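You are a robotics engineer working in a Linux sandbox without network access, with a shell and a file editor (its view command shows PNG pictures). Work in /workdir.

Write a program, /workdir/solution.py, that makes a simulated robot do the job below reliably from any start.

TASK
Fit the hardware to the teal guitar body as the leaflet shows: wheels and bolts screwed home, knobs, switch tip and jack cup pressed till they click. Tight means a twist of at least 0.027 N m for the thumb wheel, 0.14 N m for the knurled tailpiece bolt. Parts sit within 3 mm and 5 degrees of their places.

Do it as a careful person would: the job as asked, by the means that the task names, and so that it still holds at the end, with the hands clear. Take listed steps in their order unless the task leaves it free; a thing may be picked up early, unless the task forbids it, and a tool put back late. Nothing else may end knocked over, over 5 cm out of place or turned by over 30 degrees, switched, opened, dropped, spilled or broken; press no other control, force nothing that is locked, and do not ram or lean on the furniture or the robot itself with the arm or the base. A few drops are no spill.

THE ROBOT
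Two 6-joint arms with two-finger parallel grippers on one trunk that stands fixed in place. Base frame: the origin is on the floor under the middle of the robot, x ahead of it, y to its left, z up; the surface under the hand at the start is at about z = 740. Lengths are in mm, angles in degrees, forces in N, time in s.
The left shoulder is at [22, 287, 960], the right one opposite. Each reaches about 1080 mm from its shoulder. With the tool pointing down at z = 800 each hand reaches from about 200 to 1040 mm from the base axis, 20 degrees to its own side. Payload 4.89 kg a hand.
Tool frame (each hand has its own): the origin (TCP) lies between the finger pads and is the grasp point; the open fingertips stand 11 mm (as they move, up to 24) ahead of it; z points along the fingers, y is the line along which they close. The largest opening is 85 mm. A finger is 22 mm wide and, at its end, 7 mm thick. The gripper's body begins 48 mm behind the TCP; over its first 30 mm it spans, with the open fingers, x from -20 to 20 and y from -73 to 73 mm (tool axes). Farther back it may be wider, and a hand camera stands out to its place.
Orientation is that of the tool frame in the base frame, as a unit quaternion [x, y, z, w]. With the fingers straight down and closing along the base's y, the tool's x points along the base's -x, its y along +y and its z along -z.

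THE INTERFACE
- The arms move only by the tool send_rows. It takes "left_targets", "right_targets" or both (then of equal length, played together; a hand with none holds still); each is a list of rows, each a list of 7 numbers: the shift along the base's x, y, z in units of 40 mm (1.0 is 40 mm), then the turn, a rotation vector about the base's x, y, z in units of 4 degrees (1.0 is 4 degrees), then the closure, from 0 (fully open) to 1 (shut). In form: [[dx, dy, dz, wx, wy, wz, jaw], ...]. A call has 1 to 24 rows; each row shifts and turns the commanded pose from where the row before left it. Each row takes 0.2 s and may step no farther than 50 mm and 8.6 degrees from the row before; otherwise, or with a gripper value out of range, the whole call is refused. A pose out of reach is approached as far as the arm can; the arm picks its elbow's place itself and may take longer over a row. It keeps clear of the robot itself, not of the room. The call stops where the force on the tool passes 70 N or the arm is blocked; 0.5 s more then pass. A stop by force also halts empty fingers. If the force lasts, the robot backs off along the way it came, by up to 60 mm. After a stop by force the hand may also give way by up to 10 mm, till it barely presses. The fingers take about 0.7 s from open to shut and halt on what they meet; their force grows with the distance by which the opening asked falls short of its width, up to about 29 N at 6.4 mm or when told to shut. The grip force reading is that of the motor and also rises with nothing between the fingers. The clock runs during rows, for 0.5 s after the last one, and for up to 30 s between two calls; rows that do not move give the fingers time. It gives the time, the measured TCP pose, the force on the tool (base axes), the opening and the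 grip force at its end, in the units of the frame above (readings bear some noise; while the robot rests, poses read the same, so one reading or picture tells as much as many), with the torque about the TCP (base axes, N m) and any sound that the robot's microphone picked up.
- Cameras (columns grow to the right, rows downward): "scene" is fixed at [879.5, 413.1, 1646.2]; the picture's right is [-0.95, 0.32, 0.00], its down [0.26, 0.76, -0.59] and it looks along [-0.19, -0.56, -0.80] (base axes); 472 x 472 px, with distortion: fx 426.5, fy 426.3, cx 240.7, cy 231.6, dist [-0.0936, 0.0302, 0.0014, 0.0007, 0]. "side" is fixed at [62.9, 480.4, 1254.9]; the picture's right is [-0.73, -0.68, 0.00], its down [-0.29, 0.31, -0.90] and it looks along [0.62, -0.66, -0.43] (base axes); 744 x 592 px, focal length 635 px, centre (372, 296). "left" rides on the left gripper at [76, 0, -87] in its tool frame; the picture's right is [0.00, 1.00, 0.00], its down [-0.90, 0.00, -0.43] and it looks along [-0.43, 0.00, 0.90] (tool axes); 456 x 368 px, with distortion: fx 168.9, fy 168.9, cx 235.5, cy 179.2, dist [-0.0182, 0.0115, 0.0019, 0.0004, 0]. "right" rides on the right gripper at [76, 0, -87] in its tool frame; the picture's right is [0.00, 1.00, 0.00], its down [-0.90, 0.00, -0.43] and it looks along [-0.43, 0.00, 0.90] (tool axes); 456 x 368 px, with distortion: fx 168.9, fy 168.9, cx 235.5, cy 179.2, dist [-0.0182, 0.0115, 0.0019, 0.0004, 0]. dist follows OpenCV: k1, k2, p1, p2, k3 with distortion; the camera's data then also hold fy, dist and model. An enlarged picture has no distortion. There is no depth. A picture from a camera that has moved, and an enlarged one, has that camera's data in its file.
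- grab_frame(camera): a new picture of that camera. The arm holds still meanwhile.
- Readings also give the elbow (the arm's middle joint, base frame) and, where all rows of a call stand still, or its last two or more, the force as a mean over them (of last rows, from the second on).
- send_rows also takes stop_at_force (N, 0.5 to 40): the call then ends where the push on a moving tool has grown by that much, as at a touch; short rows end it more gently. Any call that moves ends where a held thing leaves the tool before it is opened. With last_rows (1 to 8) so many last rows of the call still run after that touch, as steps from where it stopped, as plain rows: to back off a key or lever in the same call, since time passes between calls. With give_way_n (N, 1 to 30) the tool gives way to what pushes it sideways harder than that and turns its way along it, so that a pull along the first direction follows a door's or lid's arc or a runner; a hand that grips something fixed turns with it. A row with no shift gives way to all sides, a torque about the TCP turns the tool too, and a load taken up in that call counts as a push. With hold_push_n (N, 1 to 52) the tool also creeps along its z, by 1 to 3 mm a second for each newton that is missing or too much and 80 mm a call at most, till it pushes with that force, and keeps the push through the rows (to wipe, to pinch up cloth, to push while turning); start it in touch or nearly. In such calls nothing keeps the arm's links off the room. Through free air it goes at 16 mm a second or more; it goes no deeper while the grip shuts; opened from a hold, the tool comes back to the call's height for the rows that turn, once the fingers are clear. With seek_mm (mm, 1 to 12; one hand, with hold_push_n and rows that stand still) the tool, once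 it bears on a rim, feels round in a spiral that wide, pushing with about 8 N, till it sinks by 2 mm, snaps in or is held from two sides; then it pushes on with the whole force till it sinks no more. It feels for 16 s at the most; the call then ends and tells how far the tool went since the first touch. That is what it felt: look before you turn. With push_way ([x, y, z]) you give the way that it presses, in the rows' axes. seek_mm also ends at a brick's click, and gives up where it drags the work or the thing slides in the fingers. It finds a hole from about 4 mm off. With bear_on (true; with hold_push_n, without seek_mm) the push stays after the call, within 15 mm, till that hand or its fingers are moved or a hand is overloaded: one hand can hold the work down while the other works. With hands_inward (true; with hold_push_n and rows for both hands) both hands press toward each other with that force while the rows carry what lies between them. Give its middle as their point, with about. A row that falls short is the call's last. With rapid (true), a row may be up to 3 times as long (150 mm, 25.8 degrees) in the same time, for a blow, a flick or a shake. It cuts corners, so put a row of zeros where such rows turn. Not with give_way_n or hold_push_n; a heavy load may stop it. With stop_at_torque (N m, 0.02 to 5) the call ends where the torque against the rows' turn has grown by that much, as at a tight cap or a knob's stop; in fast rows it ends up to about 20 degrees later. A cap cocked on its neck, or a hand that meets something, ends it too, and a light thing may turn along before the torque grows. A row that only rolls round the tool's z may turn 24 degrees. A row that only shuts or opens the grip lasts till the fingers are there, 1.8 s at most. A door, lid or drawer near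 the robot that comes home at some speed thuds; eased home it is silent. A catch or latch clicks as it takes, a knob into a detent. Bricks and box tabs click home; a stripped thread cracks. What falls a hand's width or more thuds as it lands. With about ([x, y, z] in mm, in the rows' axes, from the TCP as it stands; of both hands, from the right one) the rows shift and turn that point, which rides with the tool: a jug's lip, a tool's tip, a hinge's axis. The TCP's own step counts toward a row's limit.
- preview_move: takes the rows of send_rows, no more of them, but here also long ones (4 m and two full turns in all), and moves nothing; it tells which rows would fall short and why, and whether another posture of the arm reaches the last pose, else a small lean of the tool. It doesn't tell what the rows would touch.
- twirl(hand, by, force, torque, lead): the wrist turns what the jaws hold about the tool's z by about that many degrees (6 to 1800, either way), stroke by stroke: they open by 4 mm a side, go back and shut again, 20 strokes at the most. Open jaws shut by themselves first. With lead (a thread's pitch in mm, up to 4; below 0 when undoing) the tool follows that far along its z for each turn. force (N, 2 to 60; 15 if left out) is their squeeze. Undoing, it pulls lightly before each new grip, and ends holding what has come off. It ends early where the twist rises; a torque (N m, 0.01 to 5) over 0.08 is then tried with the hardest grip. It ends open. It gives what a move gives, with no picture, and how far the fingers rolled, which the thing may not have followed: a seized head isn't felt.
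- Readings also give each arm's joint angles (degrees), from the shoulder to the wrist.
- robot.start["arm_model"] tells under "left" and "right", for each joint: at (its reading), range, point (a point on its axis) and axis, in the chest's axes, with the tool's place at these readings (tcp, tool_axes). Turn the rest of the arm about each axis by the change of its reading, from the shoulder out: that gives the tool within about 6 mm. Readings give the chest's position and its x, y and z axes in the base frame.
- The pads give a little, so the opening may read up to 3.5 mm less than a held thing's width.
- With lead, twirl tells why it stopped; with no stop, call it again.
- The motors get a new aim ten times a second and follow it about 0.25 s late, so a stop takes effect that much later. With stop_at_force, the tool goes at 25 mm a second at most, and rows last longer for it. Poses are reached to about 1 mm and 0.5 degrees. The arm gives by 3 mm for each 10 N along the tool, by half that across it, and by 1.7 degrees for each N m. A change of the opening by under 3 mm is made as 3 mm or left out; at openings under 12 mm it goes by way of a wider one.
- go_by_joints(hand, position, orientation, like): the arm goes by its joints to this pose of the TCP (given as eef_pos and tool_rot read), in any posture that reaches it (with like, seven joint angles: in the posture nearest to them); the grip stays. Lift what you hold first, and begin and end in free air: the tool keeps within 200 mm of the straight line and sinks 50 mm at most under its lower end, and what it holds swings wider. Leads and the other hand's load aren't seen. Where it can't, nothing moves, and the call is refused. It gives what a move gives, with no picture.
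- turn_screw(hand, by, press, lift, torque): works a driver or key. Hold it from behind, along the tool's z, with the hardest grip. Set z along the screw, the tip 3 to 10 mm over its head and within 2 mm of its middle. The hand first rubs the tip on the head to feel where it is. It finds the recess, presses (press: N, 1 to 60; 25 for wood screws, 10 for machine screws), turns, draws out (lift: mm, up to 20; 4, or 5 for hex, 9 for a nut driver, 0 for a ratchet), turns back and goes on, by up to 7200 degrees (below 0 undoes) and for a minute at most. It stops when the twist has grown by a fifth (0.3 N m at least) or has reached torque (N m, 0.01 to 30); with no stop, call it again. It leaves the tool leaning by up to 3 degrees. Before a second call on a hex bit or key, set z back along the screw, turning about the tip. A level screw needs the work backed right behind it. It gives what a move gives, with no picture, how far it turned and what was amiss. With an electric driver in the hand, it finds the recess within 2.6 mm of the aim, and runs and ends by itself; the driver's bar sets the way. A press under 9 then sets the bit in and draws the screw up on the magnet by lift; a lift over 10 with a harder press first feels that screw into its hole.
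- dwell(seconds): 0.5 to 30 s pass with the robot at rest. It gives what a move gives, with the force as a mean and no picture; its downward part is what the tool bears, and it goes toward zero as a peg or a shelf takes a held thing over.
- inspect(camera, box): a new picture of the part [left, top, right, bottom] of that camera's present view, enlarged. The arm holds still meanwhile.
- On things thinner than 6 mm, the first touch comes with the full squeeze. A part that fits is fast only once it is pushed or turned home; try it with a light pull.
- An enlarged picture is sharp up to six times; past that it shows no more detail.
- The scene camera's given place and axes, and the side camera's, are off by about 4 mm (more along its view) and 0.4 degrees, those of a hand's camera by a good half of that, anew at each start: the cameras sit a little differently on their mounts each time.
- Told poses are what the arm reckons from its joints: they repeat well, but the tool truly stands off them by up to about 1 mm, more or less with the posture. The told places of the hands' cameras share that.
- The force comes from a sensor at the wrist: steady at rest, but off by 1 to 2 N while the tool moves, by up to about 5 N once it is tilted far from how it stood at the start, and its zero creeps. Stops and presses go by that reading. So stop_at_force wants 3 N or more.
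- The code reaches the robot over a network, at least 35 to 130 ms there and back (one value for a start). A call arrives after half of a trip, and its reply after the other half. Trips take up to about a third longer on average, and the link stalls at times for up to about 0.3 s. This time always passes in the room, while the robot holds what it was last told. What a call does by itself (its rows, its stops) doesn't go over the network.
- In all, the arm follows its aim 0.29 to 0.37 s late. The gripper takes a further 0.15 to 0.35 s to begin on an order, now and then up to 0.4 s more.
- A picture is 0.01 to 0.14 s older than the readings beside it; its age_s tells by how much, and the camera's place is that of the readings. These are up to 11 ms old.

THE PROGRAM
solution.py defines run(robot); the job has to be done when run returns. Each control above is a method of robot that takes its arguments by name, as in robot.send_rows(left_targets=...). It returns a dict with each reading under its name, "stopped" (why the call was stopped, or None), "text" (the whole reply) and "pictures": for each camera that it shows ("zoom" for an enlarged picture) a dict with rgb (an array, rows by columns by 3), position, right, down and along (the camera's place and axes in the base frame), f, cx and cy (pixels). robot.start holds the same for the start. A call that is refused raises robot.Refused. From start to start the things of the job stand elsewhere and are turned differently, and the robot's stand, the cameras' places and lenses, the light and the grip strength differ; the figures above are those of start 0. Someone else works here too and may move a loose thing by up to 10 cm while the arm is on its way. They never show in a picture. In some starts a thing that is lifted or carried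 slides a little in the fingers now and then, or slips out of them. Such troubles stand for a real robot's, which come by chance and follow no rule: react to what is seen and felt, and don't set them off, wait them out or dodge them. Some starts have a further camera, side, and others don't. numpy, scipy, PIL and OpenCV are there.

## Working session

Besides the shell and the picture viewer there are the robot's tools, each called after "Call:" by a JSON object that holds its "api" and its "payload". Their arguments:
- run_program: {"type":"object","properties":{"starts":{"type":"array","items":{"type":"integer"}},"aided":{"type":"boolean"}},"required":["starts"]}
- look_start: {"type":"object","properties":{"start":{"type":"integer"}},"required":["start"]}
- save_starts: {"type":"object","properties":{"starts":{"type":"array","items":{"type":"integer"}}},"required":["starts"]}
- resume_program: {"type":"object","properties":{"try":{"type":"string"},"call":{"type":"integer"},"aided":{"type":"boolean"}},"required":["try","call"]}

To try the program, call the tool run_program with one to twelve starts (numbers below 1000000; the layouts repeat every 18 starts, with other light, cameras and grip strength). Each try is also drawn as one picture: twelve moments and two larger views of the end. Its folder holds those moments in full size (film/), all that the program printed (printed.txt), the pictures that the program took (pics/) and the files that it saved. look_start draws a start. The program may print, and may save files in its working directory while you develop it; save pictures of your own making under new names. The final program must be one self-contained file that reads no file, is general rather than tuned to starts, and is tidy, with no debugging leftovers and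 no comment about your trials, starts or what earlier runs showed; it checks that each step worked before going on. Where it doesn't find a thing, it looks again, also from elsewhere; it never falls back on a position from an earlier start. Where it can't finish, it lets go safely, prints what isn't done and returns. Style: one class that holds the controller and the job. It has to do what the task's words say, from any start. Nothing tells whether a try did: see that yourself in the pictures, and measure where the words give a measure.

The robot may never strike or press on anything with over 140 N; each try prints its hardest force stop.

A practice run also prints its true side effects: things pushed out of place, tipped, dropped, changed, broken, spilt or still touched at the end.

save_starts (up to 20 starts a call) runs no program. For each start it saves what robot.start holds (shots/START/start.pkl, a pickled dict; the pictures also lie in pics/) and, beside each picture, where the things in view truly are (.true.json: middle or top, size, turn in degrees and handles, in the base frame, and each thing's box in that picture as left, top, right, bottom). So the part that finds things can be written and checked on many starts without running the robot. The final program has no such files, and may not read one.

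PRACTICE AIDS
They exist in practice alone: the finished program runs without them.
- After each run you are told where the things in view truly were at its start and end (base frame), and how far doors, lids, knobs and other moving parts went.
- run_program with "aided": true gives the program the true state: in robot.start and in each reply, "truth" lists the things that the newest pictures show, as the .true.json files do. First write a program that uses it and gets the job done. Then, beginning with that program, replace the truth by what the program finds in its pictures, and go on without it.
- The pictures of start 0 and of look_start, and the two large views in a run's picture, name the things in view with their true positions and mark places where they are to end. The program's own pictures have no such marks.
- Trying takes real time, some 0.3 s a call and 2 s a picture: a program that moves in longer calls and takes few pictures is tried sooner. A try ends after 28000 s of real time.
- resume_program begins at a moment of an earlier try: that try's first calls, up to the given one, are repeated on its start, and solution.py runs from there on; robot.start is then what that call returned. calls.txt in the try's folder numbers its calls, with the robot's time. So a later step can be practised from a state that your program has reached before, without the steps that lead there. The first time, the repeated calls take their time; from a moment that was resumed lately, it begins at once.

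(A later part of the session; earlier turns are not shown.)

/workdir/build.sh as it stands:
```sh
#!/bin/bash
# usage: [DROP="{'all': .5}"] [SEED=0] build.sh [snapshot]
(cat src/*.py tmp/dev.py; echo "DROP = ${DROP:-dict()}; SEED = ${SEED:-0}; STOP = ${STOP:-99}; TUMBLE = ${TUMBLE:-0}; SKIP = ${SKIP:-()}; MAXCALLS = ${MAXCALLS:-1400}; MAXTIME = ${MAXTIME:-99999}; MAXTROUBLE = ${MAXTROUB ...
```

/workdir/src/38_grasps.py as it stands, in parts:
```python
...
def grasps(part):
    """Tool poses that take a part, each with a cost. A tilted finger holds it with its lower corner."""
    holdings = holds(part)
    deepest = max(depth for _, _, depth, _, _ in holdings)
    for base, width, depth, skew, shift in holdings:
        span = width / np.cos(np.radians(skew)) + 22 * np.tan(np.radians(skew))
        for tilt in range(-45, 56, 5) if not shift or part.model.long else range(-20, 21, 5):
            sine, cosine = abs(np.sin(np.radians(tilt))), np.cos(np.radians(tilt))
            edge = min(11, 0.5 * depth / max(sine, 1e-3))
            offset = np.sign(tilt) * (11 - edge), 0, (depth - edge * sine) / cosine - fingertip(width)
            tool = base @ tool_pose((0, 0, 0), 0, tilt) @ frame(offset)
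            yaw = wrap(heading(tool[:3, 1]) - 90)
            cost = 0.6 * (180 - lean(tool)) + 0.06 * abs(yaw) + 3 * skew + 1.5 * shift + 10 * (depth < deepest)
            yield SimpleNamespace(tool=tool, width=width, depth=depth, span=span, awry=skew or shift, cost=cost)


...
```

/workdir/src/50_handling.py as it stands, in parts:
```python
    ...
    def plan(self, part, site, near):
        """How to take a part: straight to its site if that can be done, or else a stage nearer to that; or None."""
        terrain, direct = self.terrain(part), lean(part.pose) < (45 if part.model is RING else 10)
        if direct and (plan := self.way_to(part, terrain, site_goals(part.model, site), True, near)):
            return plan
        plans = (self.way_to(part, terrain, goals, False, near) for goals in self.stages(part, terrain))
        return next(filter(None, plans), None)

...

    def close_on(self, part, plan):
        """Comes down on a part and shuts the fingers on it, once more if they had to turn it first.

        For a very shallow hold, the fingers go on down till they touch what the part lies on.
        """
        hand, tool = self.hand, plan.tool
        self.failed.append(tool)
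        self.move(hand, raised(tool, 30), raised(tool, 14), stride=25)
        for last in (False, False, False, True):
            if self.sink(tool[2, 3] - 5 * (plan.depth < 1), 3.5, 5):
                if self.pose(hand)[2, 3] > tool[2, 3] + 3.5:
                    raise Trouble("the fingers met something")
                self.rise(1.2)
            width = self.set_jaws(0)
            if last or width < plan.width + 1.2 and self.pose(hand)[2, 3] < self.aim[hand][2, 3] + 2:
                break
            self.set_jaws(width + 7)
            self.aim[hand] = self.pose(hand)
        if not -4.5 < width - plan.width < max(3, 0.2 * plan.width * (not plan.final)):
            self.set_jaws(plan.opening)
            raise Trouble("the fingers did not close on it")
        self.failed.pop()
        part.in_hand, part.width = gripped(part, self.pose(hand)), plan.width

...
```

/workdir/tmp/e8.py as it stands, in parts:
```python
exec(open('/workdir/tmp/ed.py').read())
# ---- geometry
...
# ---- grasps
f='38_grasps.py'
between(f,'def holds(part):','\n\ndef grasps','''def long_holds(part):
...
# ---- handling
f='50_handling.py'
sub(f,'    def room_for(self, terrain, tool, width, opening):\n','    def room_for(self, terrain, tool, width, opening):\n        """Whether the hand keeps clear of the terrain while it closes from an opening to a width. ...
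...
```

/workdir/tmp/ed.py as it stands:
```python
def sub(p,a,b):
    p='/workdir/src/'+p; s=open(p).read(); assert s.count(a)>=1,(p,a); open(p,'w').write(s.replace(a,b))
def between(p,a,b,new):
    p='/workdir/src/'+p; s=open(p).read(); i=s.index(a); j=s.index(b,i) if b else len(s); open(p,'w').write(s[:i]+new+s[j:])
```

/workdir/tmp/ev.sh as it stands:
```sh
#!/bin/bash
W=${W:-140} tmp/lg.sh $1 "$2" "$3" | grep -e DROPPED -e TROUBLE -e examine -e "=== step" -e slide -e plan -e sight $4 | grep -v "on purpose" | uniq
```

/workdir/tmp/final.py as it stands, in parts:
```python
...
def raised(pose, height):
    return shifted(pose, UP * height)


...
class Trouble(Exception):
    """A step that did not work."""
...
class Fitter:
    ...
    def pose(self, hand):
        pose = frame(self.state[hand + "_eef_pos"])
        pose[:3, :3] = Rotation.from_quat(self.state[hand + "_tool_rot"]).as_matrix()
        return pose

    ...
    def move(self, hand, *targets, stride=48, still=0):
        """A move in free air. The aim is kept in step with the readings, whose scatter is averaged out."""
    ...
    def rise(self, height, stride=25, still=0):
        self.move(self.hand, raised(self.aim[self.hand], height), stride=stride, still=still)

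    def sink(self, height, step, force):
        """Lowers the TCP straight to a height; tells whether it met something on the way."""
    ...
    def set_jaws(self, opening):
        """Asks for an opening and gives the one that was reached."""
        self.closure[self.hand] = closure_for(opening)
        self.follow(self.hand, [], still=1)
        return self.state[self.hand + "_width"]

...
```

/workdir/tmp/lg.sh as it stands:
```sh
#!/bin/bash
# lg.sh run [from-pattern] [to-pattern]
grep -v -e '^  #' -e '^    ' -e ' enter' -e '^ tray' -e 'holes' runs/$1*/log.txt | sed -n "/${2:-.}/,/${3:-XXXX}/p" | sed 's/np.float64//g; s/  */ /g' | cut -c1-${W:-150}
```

```bash
cd /workdir; grep -v "   off" runs/037_start244/log.txt | cut -c1-150
```

```text
  #1 t1452/2 r 3  [651.5, 79.8, 804.3] [-90.2, 0.2, 0.5] F[-0.4, 0.4, 0.1] Tz0.01 w49.1 g0.0 
 VARIANT light slow
  #2 t1453/1 r 1  [651.4, 79.7, 814.3] [-90.2, 0.0, 0.3] F[-0.8, 0.2, 0.4] Tz0.02 w49.1 g0.1 
  #3 t1454/2 r 3  [648.4, 80.4, 803.8] [-90.6, -0.1, 0.4] F[-0.4, 0.9, 0.4] Tz0.02 w41.2 g0.1 
[0] sight switch ring [ 2.32 -1.44  0.13] 0.0 0.88
  #5 t1456/2 r 1  [648.5, 80.3, 805.2] [-90.6, -0.1, 0.4] F[-0.9, 0.3, 0.5] Tz0.02 w38.0 g0.1 
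  #6 t1457/2 r 3  [652.0, 77.4, 777.3] [-90.2, 0.1, -0.1] F[-0.5, 0.2, 0.6] Tz0.02 w38.0 g0.0 
  #7 t1458/1 r 2  [652.0, 77.4, 771.2] [-90.2, 0.1, -0.1] F[-1.3, 0.0, 0.9] Tz0.03 w38.0 g0.0 
  #8 t1460/3 r 10 {'stop_at_force': 3} [651.9, 76.8, 762.7] [-90.2, 0.1, -0.1] F[-1.2, -0.1, 1.1] Tz0.03 w38.0 g0.0 stopped in row 8 (rightF's lin
  #9 t1462/2 r 5  [651.9, 76.8, 762.8] [-90.2, 0.1, -0.1] F[-1.1, -0.1, 0.7] Tz0.03 w38.0 g0.2 
  #10 t1463/2 r 1  [651.9, 76.8, 763.1] [-90.2, 0.2, -0.0] F[-0.2, -0.3, 1.8] Tz0.02 w34.0 g0.4 
  #11 t1464/2 r 1  [651.9, 76.8, 763.4] [-90.2, 0.0, 0.0] F[-0.4, -0.2, 3.0] Tz0.02 w33.7 g19.6 
  #12 t1466/2 r 1  [651.9, 76.8, 763.5] [-90.2, 0.0, 0.0] F[-0.4, -0.2, 3.2] Tz0.02 w33.7 g34.2 
  #13 t1468/4 r 8  [651.8, 76.6, 774.2] [-90.2, 0.0, 0.0] F[-0.6, 0.2, 0.2] Tz0.02 w33.7 g34.2 
[1] LIFTED 33.7
  #15 t1471/5 r 12 {'stop_at_force': 3} [652.0, 76.7, 763.1] [-90.2, 0.0, 0.0] F[-1.0, 0.2, 2.1] Tz0.03 w33.7 g34.6 stopped in row 11 (rightF's li
  #16 t1472/3 r 1  [652.0, 76.7, 763.0] [-90.2, 0.0, 0.0] F[-0.1, 0.2, 0.9] Tz0.03 w41.2 g0.0 
  #17 t1473/2 r 2  [651.8, 76.5, 782.9] [-90.2, 0.0, 0.0] F[-0.8, 0.0, 0.2] Tz0.01 w41.2 g0.1 
 VARIANT hard
  #18 t1475/2 r 4  [651.9, 76.6, 807.8] [-90.2, 0.0, 0.0] F[-0.6, -0.3, 0.5] Tz0.02 w41.2 g0.0 
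[2] sight switch ring [ 0.12 -0.19  0.49] 0.0 0.89
  #20 t1476/2 r 1  [651.9, 76.6, 807.7] [-90.2, 0.0, 0.0] F[-0.4, -0.1, 0.5] Tz0.02 w38.0 g0.1 
  #21 t1478/1 r 3  [651.9, 76.7, 776.0] [-90.2, -0.0, -0.2] F[-0.7, 0.0, 0.5] Tz0.03 w38.0 g0.1 
  #22 t1479/1 r 2  [652.0, 76.6, 770.5] [-90.2, 0.0, 0.0] F[-0.2, 0.3, 0.9] Tz0.03 w38.0 g0.1 
  #23 t1481/3 r 9 {'stop_at_force': 3} [652.0, 76.7, 762.5] [-90.2, 0.0, 0.0] F[-0.7, 0.0, 1.3] Tz0.03 w38.0 g0.1 stopped in row 8 (rightF's lin
  #24 t1482/2 r 5  [652.4, 76.7, 762.3] [-90.2, -0.0, -0.2] F[-3.6, -3.0, 16.9] Tz0.03 w39.2 g2.9 
  #25 t1484/3 r 1  [652.5, 77.0, 763.3] [-90.1, 0.0, 0.0] F[-4.8, -3.0, 19.0] Tz0.01 w33.7 g34.7 
  #26 t1486/4 r 8  [652.2, 76.8, 774.2] [-90.1, 0.0, 0.0] F[-0.5, -0.1, 0.2] Tz0.01 w33.7 g35.3 
[3] LIFTED 33.7
  #28 t1489/4 r 12 {'stop_at_force': 3} [652.7, 77.0, 763.4] [-90.1, 0.0, 0.0] F[-0.7, -0.4, 1.3] Tz0.02 w33.7 g35.1 stopped in row 10 (rightF's li
  #29 t1491/3 r 1  [652.7, 77.0, 763.4] [-90.1, 0.0, 0.0] F[-0.7, 0.2, 0.5] Tz0.02 w41.2 g0.1 
  #30 t1492/1 r 2  [652.0, 77.4, 782.9] [-90.1, 0.0, 0.0] F[-0.2, 0.5, 0.8] Tz0.01 w41.2 g0.0 
 VARIANT hard slow
  #31 t1493/2 r 4  [652.0, 76.9, 807.0] [-90.1, 0.0, 0.0] F[-0.2, 0.2, 0.9] Tz0.02 w41.2 g0.1 
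[4] sight switch ring [ 0.59 -0.06  0.3 ] 0.0 0.88
  #33 t1495/2 r 1  [652.1, 76.9, 806.9] [-90.1, 0.0, 0.0] F[-0.3, 0.1, 0.9] Tz0.01 w38.0 g0.1 
  #34 t1496/2 r 3  [652.8, 77.0, 776.6] [-90.1, 0.0, 0.0] F[-0.7, 0.3, 1.0] Tz0.03 w38.0 g0.1 
  #35 t1497/1 r 2  [653.0, 77.0, 770.6] [-90.1, 0.0, 0.0] F[-0.4, 0.0, 0.7] Tz0.03 w38.0 g0.0 
  #36 t1499/2 r 9 {'stop_at_force': 3} [652.7, 76.9, 762.6] [-90.1, 0.0, 0.0] F[-0.7, 0.1, 1.6] Tz0.02 w38.0 g0.1 stopped in row 7 (rightF's lin
  #37 t1502/3 r 5  [653.3, 77.3, 761.8] [-90.2, 0.1, 0.1] F[-2.3, -2.6, 18.9] Tz0.04 w42.5 g9.6 
  #38 t1503/2 r 1  [652.7, 77.5, 763.0] [-90.0, 0.0, 0.0] F[-3.3, -2.6, 18.3] Tz0.01 w33.7 g7.2 
  #39 t1504/3 r 1  [653.0, 77.6, 763.0] [-90.1, 0.0, 0.0] F[-4.7, -3.3, 19.1] Tz-0.04 w33.7 g19.6 
  #40 t1505/3 r 1  [653.0, 77.6, 763.1] [-90.2, 0.2, -0.0] F[-3.3, -0.4, 18.3] Tz-0.01 w33.7 g35.1 
  #41 t1507/5 r 8  [652.6, 76.9, 774.7] [-90.1, 0.0, 0.0] F[-0.3, 0.2, -0.2] Tz0.0 w33.7 g34.5 
[5] LIFTED 33.7
  #43 t1510/5 r 12 {'stop_at_force': 3} [652.9, 76.9, 763.3] [-90.1, 0.0, 0.0] F[-0.3, -0.1, 1.5] Tz0.02 w33.7 g35.0 stopped in row 10 (rightF's li
  #44 t1511/2 r 1  [652.9, 76.9, 763.3] [-90.1, 0.0, 0.0] F[-0.5, -0.2, 0.5] Tz0.03 w41.2 g0.1 
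  #45 t1512/1 r 2  [652.6, 76.9, 783.0] [-90.1, 0.0, 0.0] F[-0.3, 0.2, 1.0] Tz0.0 w41.2 g0.1 
 VARIANT harder
  #46 t1514/2 r 4  [652.7, 76.7, 807.2] [-90.1, 0.0, 0.0] F[-0.4, -0.2, 0.5] Tz0.02 w41.2 g0.1 
[6] sight switch ring [ 0.57 -0.19  0.46] 0.0 0.88
  #48 t1515/2 r 1  [652.7, 76.7, 807.2] [-90.1, 0.0, 0.0] F[-0.3, -0.3, 0.6] Tz0.03 w38.3 g0.0 
  #49 t1517/2 r 3  [652.6, 76.6, 776.3] [-90.1, 0.0, 0.0] F[-0.6, 0.4, 1.1] Tz0.03 w38.3 g0.1 
  #50 t1518/1 r 2  [652.8, 77.7, 770.3] [-90.1, 0.0, 0.0] F[-0.7, 0.4, 1.6] Tz0.01 w38.3 g0.1 
  #51 t1520/2 r 9 {'stop_at_force': 3} [652.9, 77.6, 762.6] [-90.1, 0.0, 0.0] F[-0.4, 0.0, 1.3] Tz0.02 w38.3 g0.0 stopped in row 7 (rightF's lin
  #52 t1522/2 r 5  [653.0, 77.7, 762.6] [-90.2, 0.1, 0.1] F[-7.7, -2.6, 29.5] Tz0.02 w37.3 g9.2 
  #53 t1523/2 r 1  [653.5, 77.8, 763.0] [-90.1, 0.0, 0.0] F[-7.1, -5.0, 29.4] Tz0.02 w34.4 g8.5 
  #54 t1524/2 r 1  [653.5, 77.8, 763.2] [-90.2, 0.2, -0.0] F[-7.3, -3.0, 30.8] Tz0.0 w33.7 g18.2 
  #55 t1525/2 r 1  [653.6, 77.9, 763.3] [-90.2, 0.2, -0.0] F[-7.5, -2.8, 31.4] Tz-0.03 w33.7 g34.3 
  #56 t1527/5 r 8  [653.2, 76.9, 773.9] [-90.2, 0.2, -0.0] F[-0.2, -0.1, 0.7] Tz0.01 w33.7 g33.2 
[7] LIFTED 33.7
  #58 t1530/5 r 12 {'stop_at_force': 3} [653.4, 77.1, 763.4] [-90.2, 0.2, -0.0] F[-0.2, 0.6, 1.7] Tz0.02 w33.7 g33.7 stopped in row 10 (rightF's li
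  #59 t1531/2 r 1  [653.4, 77.1, 763.3] [-90.2, 0.2, -0.0] F[-0.3, 0.4, 0.5] Tz0.01 w41.2 g0.1 
  #60 t1532/1 r 2  [653.6, 76.9, 783.1] [-90.2, 0.2, -0.0] F[-0.2, 0.2, 0.4] Tz0.01 w41.2 g0.1 
 VARIANT above
  #61 t1534/2 r 4  [653.3, 76.9, 807.5] [-90.2, 0.2, -0.0] F[-0.7, 0.3, 0.9] Tz0.01 w41.2 g0.2 
[8] sight switch ring [ 0.92 -0.74  0.38] 0.0 0.88
  #63 t1536/2 r 1  [653.4, 76.9, 807.4] [-89.6, 0.1, -0.1] F[-0.6, 0.2, 0.8] Tz0.02 w38.0 g0.1 
  #64 t1537/2 r 3  [654.1, 75.7, 776.2] [-89.6, 0.1, -0.1] F[-0.8, 0.1, 0.7] Tz0.02 w38.0 g0.0 
  #65 t1538/1 r 2  [654.0, 75.9, 770.3] [-89.6, 0.1, -0.1] F[-0.6, 0.4, 0.7] Tz0.04 w38.0 g0.1 
  #66 t1540/2 r 9 {'stop_at_force': 3} [653.8, 75.7, 762.7] [-89.6, 0.1, -0.1] F[-0.4, 0.3, 1.4] Tz0.02 w38.0 g0.1 stopped in row 7 (rightF's lin
  #67 t1542/2 r 5  [653.8, 75.8, 763.8] [-89.6, 0.1, -0.1] F[-0.4, -0.5, 0.5] Tz0.02 w38.0 g0.1 
  #68 t1543/2 r 1  [653.8, 75.8, 763.7] [-90.1, 0.1, -0.1] F[-0.7, -0.5, 0.6] Tz0.01 w34.0 g0.0 
  #69 t1545/3 r 1  [653.8, 75.9, 765.0] [-90.1, 0.0, 0.3] F[-1.9, -0.2, 3.7] Tz0.03 w31.7 g0.9 stopped in row 1 (right hand): the held thing left the 
  #70 t1546/2 r 1  [654.0, 76.0, 765.8] [-90.2, 0.0, 0.3] F[-0.8, 0.0, 2.0] Tz0.0 w0.0 g25.8 
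  #71 t1547/1 r 1  [653.7, 75.7, 769.5] [-90.2, 0.0, 0.3] F[-0.5, -0.1, 0.2] Tz0.02 w0.0 g26.8 stopped in row 1 (right hand): the held thing left the 
Traceback (most recent call last):
  File "solution.py", line 2072, in run
    s.rise(extra + 5)
    ~~~~~~^^^^^^^^^^^
  File "solution.py", line 1005, in rise
    self.move(self.hand, raised(self.aim[self.hand], height), stride=stride, still=still)
    ~~~~~~~~~^^^^^^^^^^^^^^^^^^^^^^^^^^^^^^^^^^^^^^^^^^^^^^^^^^^^^^^^^^^^^^^^^^^^^^^^^^^^
  File "solution.py", line 994, in move
    raise Trouble(f"the arm was stopped ({stopped})")
<run_path>.Trouble: the arm was stopped (stopped in row 1 (right hand): the held thing left the tool; the commanded pose is now the measured one)
```

```bash
cd /workdir && python - <<'E'
exec(open('tmp/ed.py').read())
between('50_handling.py','    def close_on(self, part, plan):','        if not -4.5 < width - plan.width','''    def reach_down(self, tool, beyond=0):
        """Lowers the open fingers round a part; tells whether they touched down."""
        touched = self.sink(tool[2, 3] - beyond, 3.5, 5)
        if touched and self.pose(self.hand)[2, 3] > tool[2, 3] + 3.5:
            raise Trouble("the fingers met something")
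        return touched

    def pinch(self, plan):
        """Shuts the fingers on a part, once more if they had to turn it first; gives their opening."""
        hand = self.hand
        for last in (False, False, False, True):
            if self.reach_down(plan.tool):
                self.rise(1.2)
            width = self.set_jaws(0)
            if last or width < plan.width + 1.2 and self.pose(hand)[2, 3] < self.aim[hand][2, 3] + 2:
                return width
            self.set_jaws(width + 7)
            self.aim[hand] = self.pose(hand)

    def scrape(self, plan):
        """Shuts the fingers on a very flat part, slowly and with their tips pressed down, lest they ride over it."""
        if self.reach_down(plan.tool, 7):
            self.rise(-3)
        for gap in (3, -0.5, -4):
            self.set_jaws(plan.width + gap)
        return self.set_jaws(0)

    def close_on(self, part, plan):
        """Comes down on a part and grips it."""
        hand = self.hand
        self.failed.append(plan.tool)
        self.move(hand, raised(plan.tool, 30), raised(plan.tool, 14), stride=25)
        width = self.scrape(plan) if plan.shallow else self.pinch(plan)
''')
sub('38_grasps.py','''        for tilt in range(-45, 56, 5) if not shift or part.model.long else range(-20, 21, 5):
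''','''        shallow = depth < 1
        for tilt in [0] if shallow else range(-20, 21, 5) if shift and not part.model.long else range(-45, 56, 5):
''')
sub('38_grasps.py','yield SimpleNamespace(tool=tool, width=width, depth=depth, span=span, awry=skew or shift, cost=cost)','yield SimpleNamespace(tool=tool, width=width, span=span, shallow=shallow, awry=skew or shift, cost=cost)')
E
./final.sh tmp/final.py && python tmp/lint.py 120; DROP="{'all': 1}" TUMBLE=0 MAXCALLS=500 MAXTROUBLE=7 tmp/rs.sh 033_start244 684
```

```text
1939 tmp/final.py
unused function __init__
attrs never read set()
Counter({110: 90, 120: 6})
```

Call:
{"api": "resume_program", "payload": {"try": "033_start244", "call": 684}}

```text
start 244: the program ran to its end; ended at 1520 s after 238 calls; force stops 0; side effects: none; picture: runs/038_start244/film.png
truly, at the start (base frame, mm): cream pickup middle [744.0, -493.0, 754.0], turned -126.0 degrees; cream pickup middle [850.0, -497.0, 754.0], turned 167.0 degrees; six-saddle bridge middle [590.0, -465.0, 746.0], turned 123.0 degrees; tailpiece middle [609.0, -539.0, 746.0], turned -79.0 degrees; cream switch ring middle [682.0, 145.0, 765.0], turned -90.0 degrees; thumb wheel middle [730.0, 170.0, 766.0], turned -90.0 degrees; knurled tailpiece bolt middle [845.0, 170.0, 758.0], turned -90.0 degrees; orange ribbed knob middle [610.0, 163.0, 748.0], turned -13.0 degrees; black ribbed knob middle [517.0, 28.0, 748.0], turned -92.0 degrees; thumb wheel middle [730.0, 120.0, 766.0], turned -90.0 degrees; knurled tailpiece bolt middle [845.0, 120.0, 758.0], turned -90.0 degrees; orange ribbed knob middle [595.0, 103.0, 748.0], turned -1.0 degrees; black ribbed knob middle [853.0, 233.0, 748.0], turned -18.0 degrees; cream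 switch tip middle [785.0, 170.0, 765.0], turned -90.0 degrees; jack cup middle [785.0, 120.0, 759.0], turned -90.0 degrees; black lead middle [619.0, 316.0, 743.0]
truly, at the end (base frame, mm): cream pickup middle [710.0, -162.0, 783.0], turned -90.0 degrees; cream pickup middle [710.0, -258.0, 783.0], turned 90.0 degrees; six-saddle bridge middle [710.0, -120.0, 799.0], turned 90.0 degrees; tailpiece middle [710.0, -74.0, 791.0], turned -90.0 degrees; cream switch ring middle [679.0, 168.0, 774.0], turned -120.0 degrees; thumb wheel middle [747.0, -120.0, 790.0], turned -90.0 degrees; knurled tailpiece bolt middle [751.0, -74.0, 791.0], turned -108.0 degrees; orange ribbed knob middle [585.0, -95.0, 796.0], turned -14.0 degrees; black ribbed knob middle [625.0, -62.0, 796.0], turned -93.0 degrees; thumb wheel middle [673.0, -120.0, 790.0], turned -90.0 degrees; knurled tailpiece bolt middle [669.0, -74.0, 791.0], turned -107.0 degrees; orange ribbed knob middle [612.0, -140.0, 796.0], turned -2.0 degrees; black ribbed knob middle [598.0, -17.0, 796.0], turned -16.0 degrees; cream switch tip middle [785.0, 170.0, 765.0], turned -90.0 degrees; jack cup middle [785.0, 120.0, 759.0], turned -90.0 degrees; teal guitar body middle [710.0, -173.0, 775.0], turned -90.0 degrees
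T switch ring it does not lie still
T switch ring the fingers did not close on it
T switch ring it is nowhere to be seen
T switch ring it is nowhere to be seen
stop after 12
```

```bash
cd /workdir; tmp/ev.sh 038_start244 "" "" "-e hold -e foot -e press -e push" | head -70
```

```text
 === step switch ring 0 call 684
 plan right [0. 0. 0.] [681.51 145.01 784.67] 49.0 True 0.0
[0] sight switch ring [0.61 0.06 0.24] 0.0 0.94
 DROPPED switch ring [693. 104.5 847.6]
 === step switch ring 1 call 692
[5] examine switch ring [681.61 173.79 756.99] 0.0 0.78 0.84 1.84
 plan right [-45. 0. 0.] [681.61 173.79 779.59] 49.0 True 0.0
[6] sight switch ring [ 0.62 -0.49 0.37] 0.0 0.88
 plan right [45. 0. -0.] [682.23 173.3 779.96] 49.0 True 0.0
[7] sight switch ring [-0.12 -0.15 0.18] 0.0 0.86
 plan right [45. 0. -0.] [682.11 173.15 780.15] 49.0 True 0.0
[8] sight switch ring [-0.02 -0. 0.01] 0.0 0.86
 plan right [45. 0. -0.] [682.09 173.14 780.15] 49.0 True 0.0
[9] sight switch ring [ 0.01 -0. -0.01] 0.0 0.86
 TROUBLE it does not lie still
 === step switch ring 2 call 716
[14] examine switch ring [681.68 173.73 757.2 ] 0.0 0.81 0.86 1.83
 plan right [60. 0. 0.] [681.68 173.73 779.8 ] 49.0 True 0.0
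[15] sight switch ring [ 0.53 -0.6 0.14] 0.0 0.86
 TROUBLE the fingers did not close on it
 === step switch ring 3 call 742
[22] examine switch ring [355.07 123.33 752.83] 149.56 0.0 0.0 1.04
[25] examine switch ring [678.03 507.77 756.7 ] 77.52 0.0 0.49 1.05
[33] examine switch ring [ 702.77 -342.96 787.27] 135.54 0.0 0.0 0.85
[35] examine switch ring [ 712.12 -315.9 788.01] 119.06 0.06 0.0 0.8
[38] examine switch ring [ 649.91 -297.58 798.23] 134.78 0.0 0.0 1.21
[40] examine switch ring [ 622.63 -319.98 796.4 ] 153.94 0.0 0.0 0.86
 TROUBLE it is nowhere to be seen
 === step switch ring 4 call 829
[45] examine switch ring [859.22 43.84 754.93] 153.45 0.05 0.0 1.11
[47] examine switch ring [872.66 13.47 757.44] 68.9 0.0 0.38 1.07
[51] examine switch ring [349.91 131.82 752.97] 136.53 0.0 0.0 1.07
[54] examine switch ring [678.27 511.17 755.73] 76.71 0.0 0.46 0.99
[62] examine switch ring [ 713.14 -344.73 784.88] 135.75 0.05 0.0 0.87
[64] examine switch ring [ 711.71 -316.59 788.44] 120.03 0.05 0.0 0.85
[67] examine switch ring [ 647.8 -294.42 797.9 ] 149.52 0.0 0.0 1.26
[69] examine switch ring [ 620.76 -320.78 793.11] 153.37 0.0 0.0 0.86
 TROUBLE it is nowhere to be seen
```

```bash
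cd /workdir; ls; wc -l src/*.py; ls runs 2>/dev/null | tail -5; cat tmp/lg.sh tmp/ev.sh tmp/rs.sh
```

```text
__pycache__
build.sh
final.sh
pics
runs
shots
solution.py
src
start0
tmp
   126 src/10_geometry.py
   104 src/20_shapes.py
   165 src/25_models.py
    43 src/28_maps.py
   181 src/30_vision.py
   212 src/35_finding.py
    75 src/38_grasps.py
   261 src/40_motion.py
   249 src/45_survey.py
   329 src/50_handling.py
   215 src/60_job.py
  1960 total
035_start262
035_start263
036_start244
037_start244
038_start244
#!/bin/bash
# lg.sh run [from-pattern] [to-pattern]
grep -v -e '^  #' -e '^    ' -e ' enter' -e '^ tray' -e 'holes' runs/$1*/log.txt | sed -n "/${2:-.}/,/${3:-XXXX}/p" | sed 's/np.float64//g; s/  */ /g' | cut -c1-${W:-150}
#!/bin/bash
W=${W:-140} tmp/lg.sh $1 "$2" "$3" | grep -e DROPPED -e TROUBLE -e examine -e "=== step" -e slide -e plan -e sight $4 | grep -v "on purpose" | uniq
#!/bin/bash
./build.sh /workdir/runs/$1/snap_$2.pkl
```

```bash
cd /workdir; cat src/50_handling.py
```

```text
    # ---- planning

    def room_for(self, terrain, tool, width, opening):
        """Whether the hand keeps clear of the terrain while it closes from an opening to a width."""
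        return clearance(terrain, apply(tool, hand_points(width, opening))) > 0.3

    def works_at(self, hand, terrain, tool, width, opening):
        """Whether a hand can come down to a pose and work its fingers there."""
        return (abs(tool_angles(tool)[0]) < 165 and self.room_for(terrain, tool, width, opening)
                and self.reaches(hand, tool) and self.reaches(hand, raised(tool, LIFT + 10)))

    def delivery(self, hand, terrain, part, goals):
        """The one of these poses in which a hand can best leave a part that it holds, or None."""
        for goal in sorted(goals, key=lambda goal: -round((goal @ inv(part.in_hand))[1, 1], 2)):
            tool, opening = goal @ inv(part.in_hand), release_opening(part, goal)
            if lean(tool) > 180 - part.model.steepest and self.works_at(hand, terrain, tool, part.width, opening):
                return goal
        return None

    def way_to(self, part, terrain, goals, plain=False, near=False):
        """Hand, grasp and opening with which a part can be taken to one of the goals, or None.

        plain asks for a square, nearly upright hold, and near favours the hand that is at work.
        """
        stances, options = {goal[2, :3].round(2).tobytes(): goal for goal in goals}.values(), []
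        for grasp in grasps(part) if goals else ():
            in_hand = gripped(part, grasp.tool)
            slant = min(180 - lean(goal @ inv(in_hand)) for goal in stances)
            if slant < 21 and not grasp.awry if plain else slant < part.model.steepest:
                cost = grasp.cost + slant + 30 * sum(alike(grasp.tool, tool) for tool in self.failed)
                for hand, (gap, margin, extra) in itertools.product(HANDS, ((14, 4, 0), (6, 4, 8), (6, 0, 20))):
                    change = (12 if near else 4) * (hand != self.hand)
                    options.append((cost + extra + change, hand, grasp, in_hand, min(grasp.span + gap, 85), margin))
        for _, hand, grasp, in_hand, opening, margin in sorted(options, key=lambda option: option[0]):
            held = SimpleNamespace(model=part.model, in_hand=in_hand, width=grasp.width)
            if (self.works_at(hand, terrain, grasp.tool, grasp.width, opening + margin)
                    and self.delivery(hand, terrain, held, goals) is not None
                    and self.route(hand, raised(grasp.tool, LIFT), opening)):
                return SimpleNamespace(**vars(grasp), hand=hand, opening=opening, goals=goals, final=plain)
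        return None

    def vacant(self, terrain, model, poses, points):
        """Those of a part's poses in which these points of it lie well within a bare piece of the body's top."""
        maps = [grown(terrain, side * (12 if model.long else 3)) for side in (-1, 1)]
        return [pose for pose in poses
                if all(abs(ground(heights, apply(pose, points)) - self.body[2, 3]).max() < 1 for heights in maps)]

    def spares(self, part, terrain, stances, yaws=range(0, 360, 15)):
        """Poses in which a part can be left in one of these stances on a spare place, the nearest first."""
        places = [self.body @ frame((*at, 0)) for at in SPARE_PLACES]
        places.sort(key=lambda place: norm((place - part.pose)[:2, 3]))
        poses = [place @ upright((0, 0, 0), yaw) @ stance for place in places for yaw in yaws for stance in stances
                 if part is self.held or norm((place - part.pose)[:2, 3]) > 25
                 or abs(lean(stance) - lean(part.pose)) > 10]
        return self.vacant(terrain, part.model, poses, part.model.points[::5])

    def stages(self, part, terrain):
        """Sets of poses on the body that bring a part nearer to standing free, the best first.

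        A long part that lies on its side is rolled most of the way up across the body's edge,
        where the lower finger has room.
        """
        model, side = part.model, 90 * round(lean(part.pose) / 90)
        yield (standing := self.spares(part, terrain, [frame(UP * max(0.5 - model.floors[0], 0))]))
        if model.long and side:
            inner_end = model.points[model.points[:, 0] < -15]
            ledges = self.vacant(terrain, model, [self.body @ ledge for ledge in LEDGES], inner_end)
            yield [ledge @ resting(model, way * (side - 62), yaw)
                   for ledge in ledges for way in (-1, 1) for yaw in (0, 180)]
        for tilt in (tilt for tilt in model.rests if tilt % 180 and not model.long):
            for pose in self.spares(part, terrain, [resting(model, tilt, 0)], (120, -120, 90, -90)):
                if self.way_to(SimpleNamespace(model=model, pose=pose), terrain, standing):
                    yield [pose, pose @ upright((0, 0, 0), 180)]
        if side:
            yield self.spares(part, terrain, [resting(model, way * side, 0) for way in (-1, 1)])

    def plan(self, part, site, near):
        """How to take a part: straight to its site if that can be done, or else a stage nearer to that; or None."""
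        terrain, direct = self.terrain(part), lean(part.pose) < (45 if part.model is RING else 10)
        if direct and (plan := self.way_to(part, terrain, site_goals(part.model, site), True, near)):
            return plan
        plans = (self.way_to(part, terrain, goals, False, near) for goals in self.stages(part, terrain))
        return next(filter(None, plans), None)

    # ---- handling

    def sight(self, part):
        """Looks at a loose part from close by and corrects its pose; tells whether it is there."""
        model, lying = part.model, 45 < lean(part.pose) < 135 and not part.model.long
        view = self.look(self.hand, apply(part.pose, model.points), 14, self.relief(part))
        yaws = range(-12, 13, 3) if model.long else range(-20, 21, 10) if lying else [0]
        fits = [locate([view], model, [swivelled(part.pose, UP * model.height / 2, end + yaw) for yaw in yaws],
                       14, play(model, part.pose)) for end in ((0, 180) if lying else (0,))]
        pose, score = max(fits, key=lambda fit: fit[1])
        if play(model, part.pose) == FREE_PLAY:
            pose, score = likeliest([view], model, [pose, *fit_rests([view], model, part.pose)])
        self.debug("sight", model.name, (pose - part.pose)[:3, 3], lean(pose), score, view=view, fits=[(model, pose)])
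        if score > model.clear - 0.05:
            part.pose = pose
        return score > model.clear - 0.05

    def lose(self, part):
        """Strikes a part off the loose ones and notes where it was last."""
        self.loose = [other for other in self.loose if other is not part]
        self.last_seen, self.held, part.score = part.pose[:3, 3], None, 0

    def escapes(self, part, terrain):
        """Ways in which a part can be slid toward open ground within reach, each as (gain, way, distance)."""
        points, middle = apply(part.pose, part.model.points), middle_of(part.model, part.pose)
        level, found = np.percentile(ground(terrain, points), 20), []
        higher = terrain > level + (4 if (ground(terrain, points) > level + 2).mean() > 0.02 else 2)
        room = np.minimum(cv2.distanceTransform((terrain < level + 6).astype(np.uint8), cv2.DIST_L2, 3), 40)

        def merit(shift):
            return ground(room, points + shift).mean() - 0.3 * max(norm((middle + shift)[:2]) - 1000, 0)

        for way in (upright(middle, yaw) for yaw in range(0, 360, 10)):
            stale, options = sum(alike(way, other, 35) and way[:3, 0] @ other[:3, 0] > 0 for other in self.failed), []
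            for distance in range(10, 121, 10):
                shift = way[:3, 0] * distance
                if (ground(higher, points + shift).mean() > ground(higher, points).mean() + 0.03
                        or ground(terrain, middle + shift + way[:3, 0] * 15) < level - 4):
                    break
                options.append((merit(shift) - merit(0) - 0.05 * distance, distance))
            found += [(gain - 8 * stale, way, distance) for gain, distance in sorted(options[2:])[-1:] if gain > -8]
        return found

    def touches(self, part, way, press):
        """Poses of the shut fingers that slide a part along a way: behind it, or on its top if they are to press."""
        points = apply(inv(way) @ part.pose, part.model.points)
        point = points[abs(points[:, 1]) < 11, 0].min() - 13, 0, np.interp(0.35, (0, 1), np.sort(points[:, 2])[[0, -1]])
        yaws = heading(way[:3, 0]) + np.arange(0, 360, 90)
        if press:
            point, yaws = (0, 0, points[norm(points[:, :2], axis=1) < part.model.width * 0.6, 2].max()), YAWS
        for tilt, yaw in itertools.product((0, 20, -20, 40, -40, -55), sorted(wrap(yaws), key=abs)):
            yield tool_pose(apply(way, point), yaw, tilt) @ frame((11 * np.sign(tilt), 0, -fingertip(0)))

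    def slide(self, part):
        """Slides a part that can't be taken toward open ground: by a push or else, off the mat, by its top."""
        terrain, with_part = self.terrain(part), self.terrain()
        on_mat = (ground(terrain, apply(part.pose, part.model.points)) == self.mat[2, 3]).any()
        options = itertools.product(self.escapes(part, terrain), [0] if on_mat else [0, 2.8])
        for (_, way, distance), press in sorted(options, key=lambda option: 4 * option[1] - option[0][0]):
            for tool, hand in itertools.product(self.touches(part, way, press), HANDS):
                path = [shifted(tool, way[:3, 0] * step) for step in range(0, distance + 1, 10)]
                if ((press or self.room_for(with_part, tool, 0, 0))
                        and all(self.works_at(hand, terrain, pose, 0, 4) for pose in path)
                        and self.route(hand, raised(tool, 35), 0)):
                    self.debug("slide", hand, tool[:3, 3], way[:3, 0] * distance, tool_angles(tool), press)
                    self.failed.append(way)
                    self.travel(hand, raised(tool, 35), 0)
                    if self.sink(tool[2, 3] - 1.5 * press, 2.5, 3):
                        self.rise(-2.8)
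                    stroke = leg(self.aim[hand], shifted(self.aim[hand], way[:3, 0] * distance), 6)
                    self.follow(hand, stroke, stop_at_force=5 + 2 * press)
                    part.pose = shifted(part.pose, (self.aim[hand] - tool)[:3, 3])
                    self.move(hand, shifted(self.aim[hand], way[:3, 0] * (press - 2.8) + UP * 10), stride=10)
                    return
        raise Trouble("there is no way to take it")

    def approach(self, part, site):
        """Brings a hand over a part; gives a plan for it that a close look has borne out."""
        for attempt in range(4):
            plan, expected = self.plan(part, site, attempt > 0), part.pose
            if plan is None:
                self.slide(part)
                raise Trouble("it lies too awkwardly")
            self.debug("plan", plan.hand, tool_angles(plan.tool), plan.tool[:3, 3], plan.opening, plan.final, lean(plan.goals[0]))
            self.failed.append(plan.tool)
            self.travel(plan.hand, raised(plan.tool, LIFT), plan.opening)
            self.failed.pop()
            if not self.sight(part):
                self.doubtful.append(part)
                raise Trouble("it is no longer there")
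            plan.tool = part.pose @ inv(expected) @ plan.tool
            if (norm(turn_between(expected, part.pose)) < 6
                    and self.room_for(self.terrain(part), raised(plan.tool, 0.5), plan.width, plan.opening)):
                return plan
        raise Trouble("it does not lie still")

    def reach_down(self, tool, beyond=0):
        """Lowers the open fingers round a part; tells whether they touched down."""
        touched = self.sink(tool[2, 3] - beyond, 3.5, 5)
        if touched and self.pose(self.hand)[2, 3] > tool[2, 3] + 3.5:
            raise Trouble("the fingers met something")
        return touched

    def pinch(self, plan):
        """Shuts the fingers on a part, once more if they had to turn it first; gives their opening."""
        hand = self.hand
        for last in (False, False, False, True):
            if self.reach_down(plan.tool):
                self.rise(1.2)
            width = self.set_jaws(0)
            if last or width < plan.width + 1.2 and self.pose(hand)[2, 3] < self.aim[hand][2, 3] + 2:
                return width
            self.set_jaws(width + 7)
            self.aim[hand] = self.pose(hand)

    def scrape(self, plan):
        """Shuts the fingers on a very flat part, slowly and with their tips pressed down, lest they ride over it."""
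        if self.reach_down(plan.tool, 7):
            self.rise(-3)
        for gap in (3, -0.5, -4):
            self.set_jaws(plan.width + gap)
        return self.set_jaws(0)

    def close_on(self, part, plan):
        """Comes down on a part and grips it."""
        hand = self.hand
        self.failed.append(plan.tool)
        self.move(hand, raised(plan.tool, 30), raised(plan.tool, 14), stride=25)
        width = self.scrape(plan) if plan.shallow else self.pinch(plan)
        if not -4.5 < width - plan.width < max(3, 0.2 * plan.width * (not plan.final)):
            self.set_jaws(plan.opening)
            raise Trouble("the fingers did not close on it")
        self.failed.pop()
        part.in_hand, part.width = gripped(part, self.pose(hand)), plan.width

    def take(self, part, site):
        """Picks a part up and gives the plan that was followed. If that fails, the part has to be found anew."""
        try:
            self.close_on(part, plan := self.approach(part, site))
        except Trouble:
            self.lose(part)
            raise
        self.held = part
        self.rise(25, 10)
        return plan

    def still_held(self):
        return self.state[self.hand + "_width"] > self.held.width - 5

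    def check_hold(self):
        """Measures how the held part sits between the fingers; tells whether it could be made out."""
        part, tool = self.held, self.pose(self.hand)
        model, expected = part.model, tool @ part.in_hand
        if not self.still_held():
            raise Trouble("it slipped out of the fingers")
        view = self.look(self.hand, apply(expected, model.points), 6)
        thin = model.height < 6
        spread = (2, 1, 0.7, 1 + 3 * thin, 2, 2 * model.long)
        pose, score = locate([view], model, [expected], 7, spread)
        slid = [raised(expected, -drop) @ frame(turn=(roll, tilt, 0)) for drop in range(-2, 9, 2)
                for tilt in range(-12, 13, 4) for roll in (range(-15, 16, 5) if thin else [0])]
        other, other_score = locate([view], model, slid, 7, spread, 6)
        self.debug("   slid", (inv(expected) @ other)[:3, 3], turn_between(np.eye(4), inv(expected) @ other), other_score, score)
        if other_score > score + 0.08:
            pose, score = other, other_score
        self.debug("hold", model.name, (inv(expected) @ pose)[:3, 3], turn_between(np.eye(4), inv(expected) @ pose), score, view=view, fits=[(model, pose)])
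        if score > 0.35:
            part.in_hand = inv(tool) @ pose
        return score > 0.35

    def sight_site(self, site, feature):
        """Pose of a site, from a close look at the feature that stands there."""
        view = self.look(self.hand, apply(site, feature.points), 8)
        view.screens += [placed(planes, self.pose(self.hand) @ self.held.in_hand) for planes in self.held.model.hulls]
        pose, score = locate([view], feature, [site], 10, (3, 3, 0.5, 0, 0, 1 * self.held.model.long))
        self.debug("site", (pose - site)[:3, 3], turn_between(site, pose)[2], score, view=view, fits=[(feature, pose)])
        if score < 0.35:
            raise Trouble("its site is not to be seen")
        if norm((pose - site)[:2, 3]) > 3:
            self.body = shifted(self.body, (*(pose - site)[:2, 3], 0))
        return pose

    def bring(self, site, feature):
        """Carries the held part to just over its site."""
        part, hand, model = self.held, self.hand, self.held.model
        goal = self.delivery(hand, self.terrain(part), part, site_goals(model, site))
        if goal is None:
            self.set_aside()
            raise Trouble("its site is out of reach")
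        hover = raised(goal @ inv(part.in_hand), max(model.entry + 18, 40) - model.release)
        aside = hover[:3, 1] * (model.width / 2 + 32) if model.long else np.cross(hover[:3, 1], UP) * 12
        beside = (pose for pose in (shifted(hover, aside), shifted(hover, -aside)) if self.reaches(hand, pose))
        self.travel(hand, next(beside, hover))
        if not self.check_hold():
            self.set_aside()
            raise Trouble("it sits badly in the fingers")
        goal = self.sight_site(site, feature) @ inv(site) @ goal
        entry = raised(goal @ inv(part.in_hand), model.entry - model.release)
        self.move(hand, raised(entry, max(14, 34 - model.entry)), raised(entry, 3), stride=20)

    def foot(self):
        """Height of the held part's foot over the body."""
        return (self.pose(self.hand) @ self.held.in_hand)[2, 3] - self.body[2, 3]

    def let_go(self, opening=None):
        part, self.held = self.held, None
        part.pose = self.pose(self.hand) @ part.in_hand
        self.set_jaws(opening or part.width + 6)

    def set_down(self, goals):
        """Leaves the held part in one of these poses on the body, to be taken anew. On its edge, it falls over."""
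        part, hand = self.held, self.hand
        goal = self.delivery(hand, self.terrain(part) - 1, part, goals)
        if goal is None:
            raise Trouble("there is no place to set it down")
        self.travel(hand, raised(goal @ inv(part.in_hand), 40))
        on_edge = play(part.model, goal) == FREE_PLAY
        if not on_edge:
            self.check_hold()
        tool, gap = goal @ inv(part.in_hand), apply(goal, part.model.points)[:, 2].min() - self.body[2, 3]
        self.move(hand, raised(tool, 10), stride=20)
        self.sink(tool[2, 3] - 4 * (gap < 0.5), 1.5, 3)
        self.let_go(release_opening(part, goal))
        part.pose = raised(goal, -gap)
        self.move(hand, self.aim[hand] @ frame(-UP * (25 + 20 * on_edge)), stride=10)
        if on_edge:
            self.lose(part)

    def set_aside(self):
        """Gets rid of the held part on a spare place."""
        part, terrain = self.held, self.terrain(self.held)
        part.pose = self.pose(self.hand) @ part.in_hand
        stages = (goals for goals in self.stages(part, terrain)
                  if self.delivery(self.hand, terrain, part, goals) is not None)
        self.set_down(next(stages, []))

    def fetch(self, model, site):
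        """Takes a part, if need be by way of the spare places, so that it can go straight to its site."""
        for _ in range(5):
            plan = self.take(self.find(model, site), site)
            if plan.final:
                return
            self.set_down(plan.goals)
        raise Trouble("there is no good hold on it")
```

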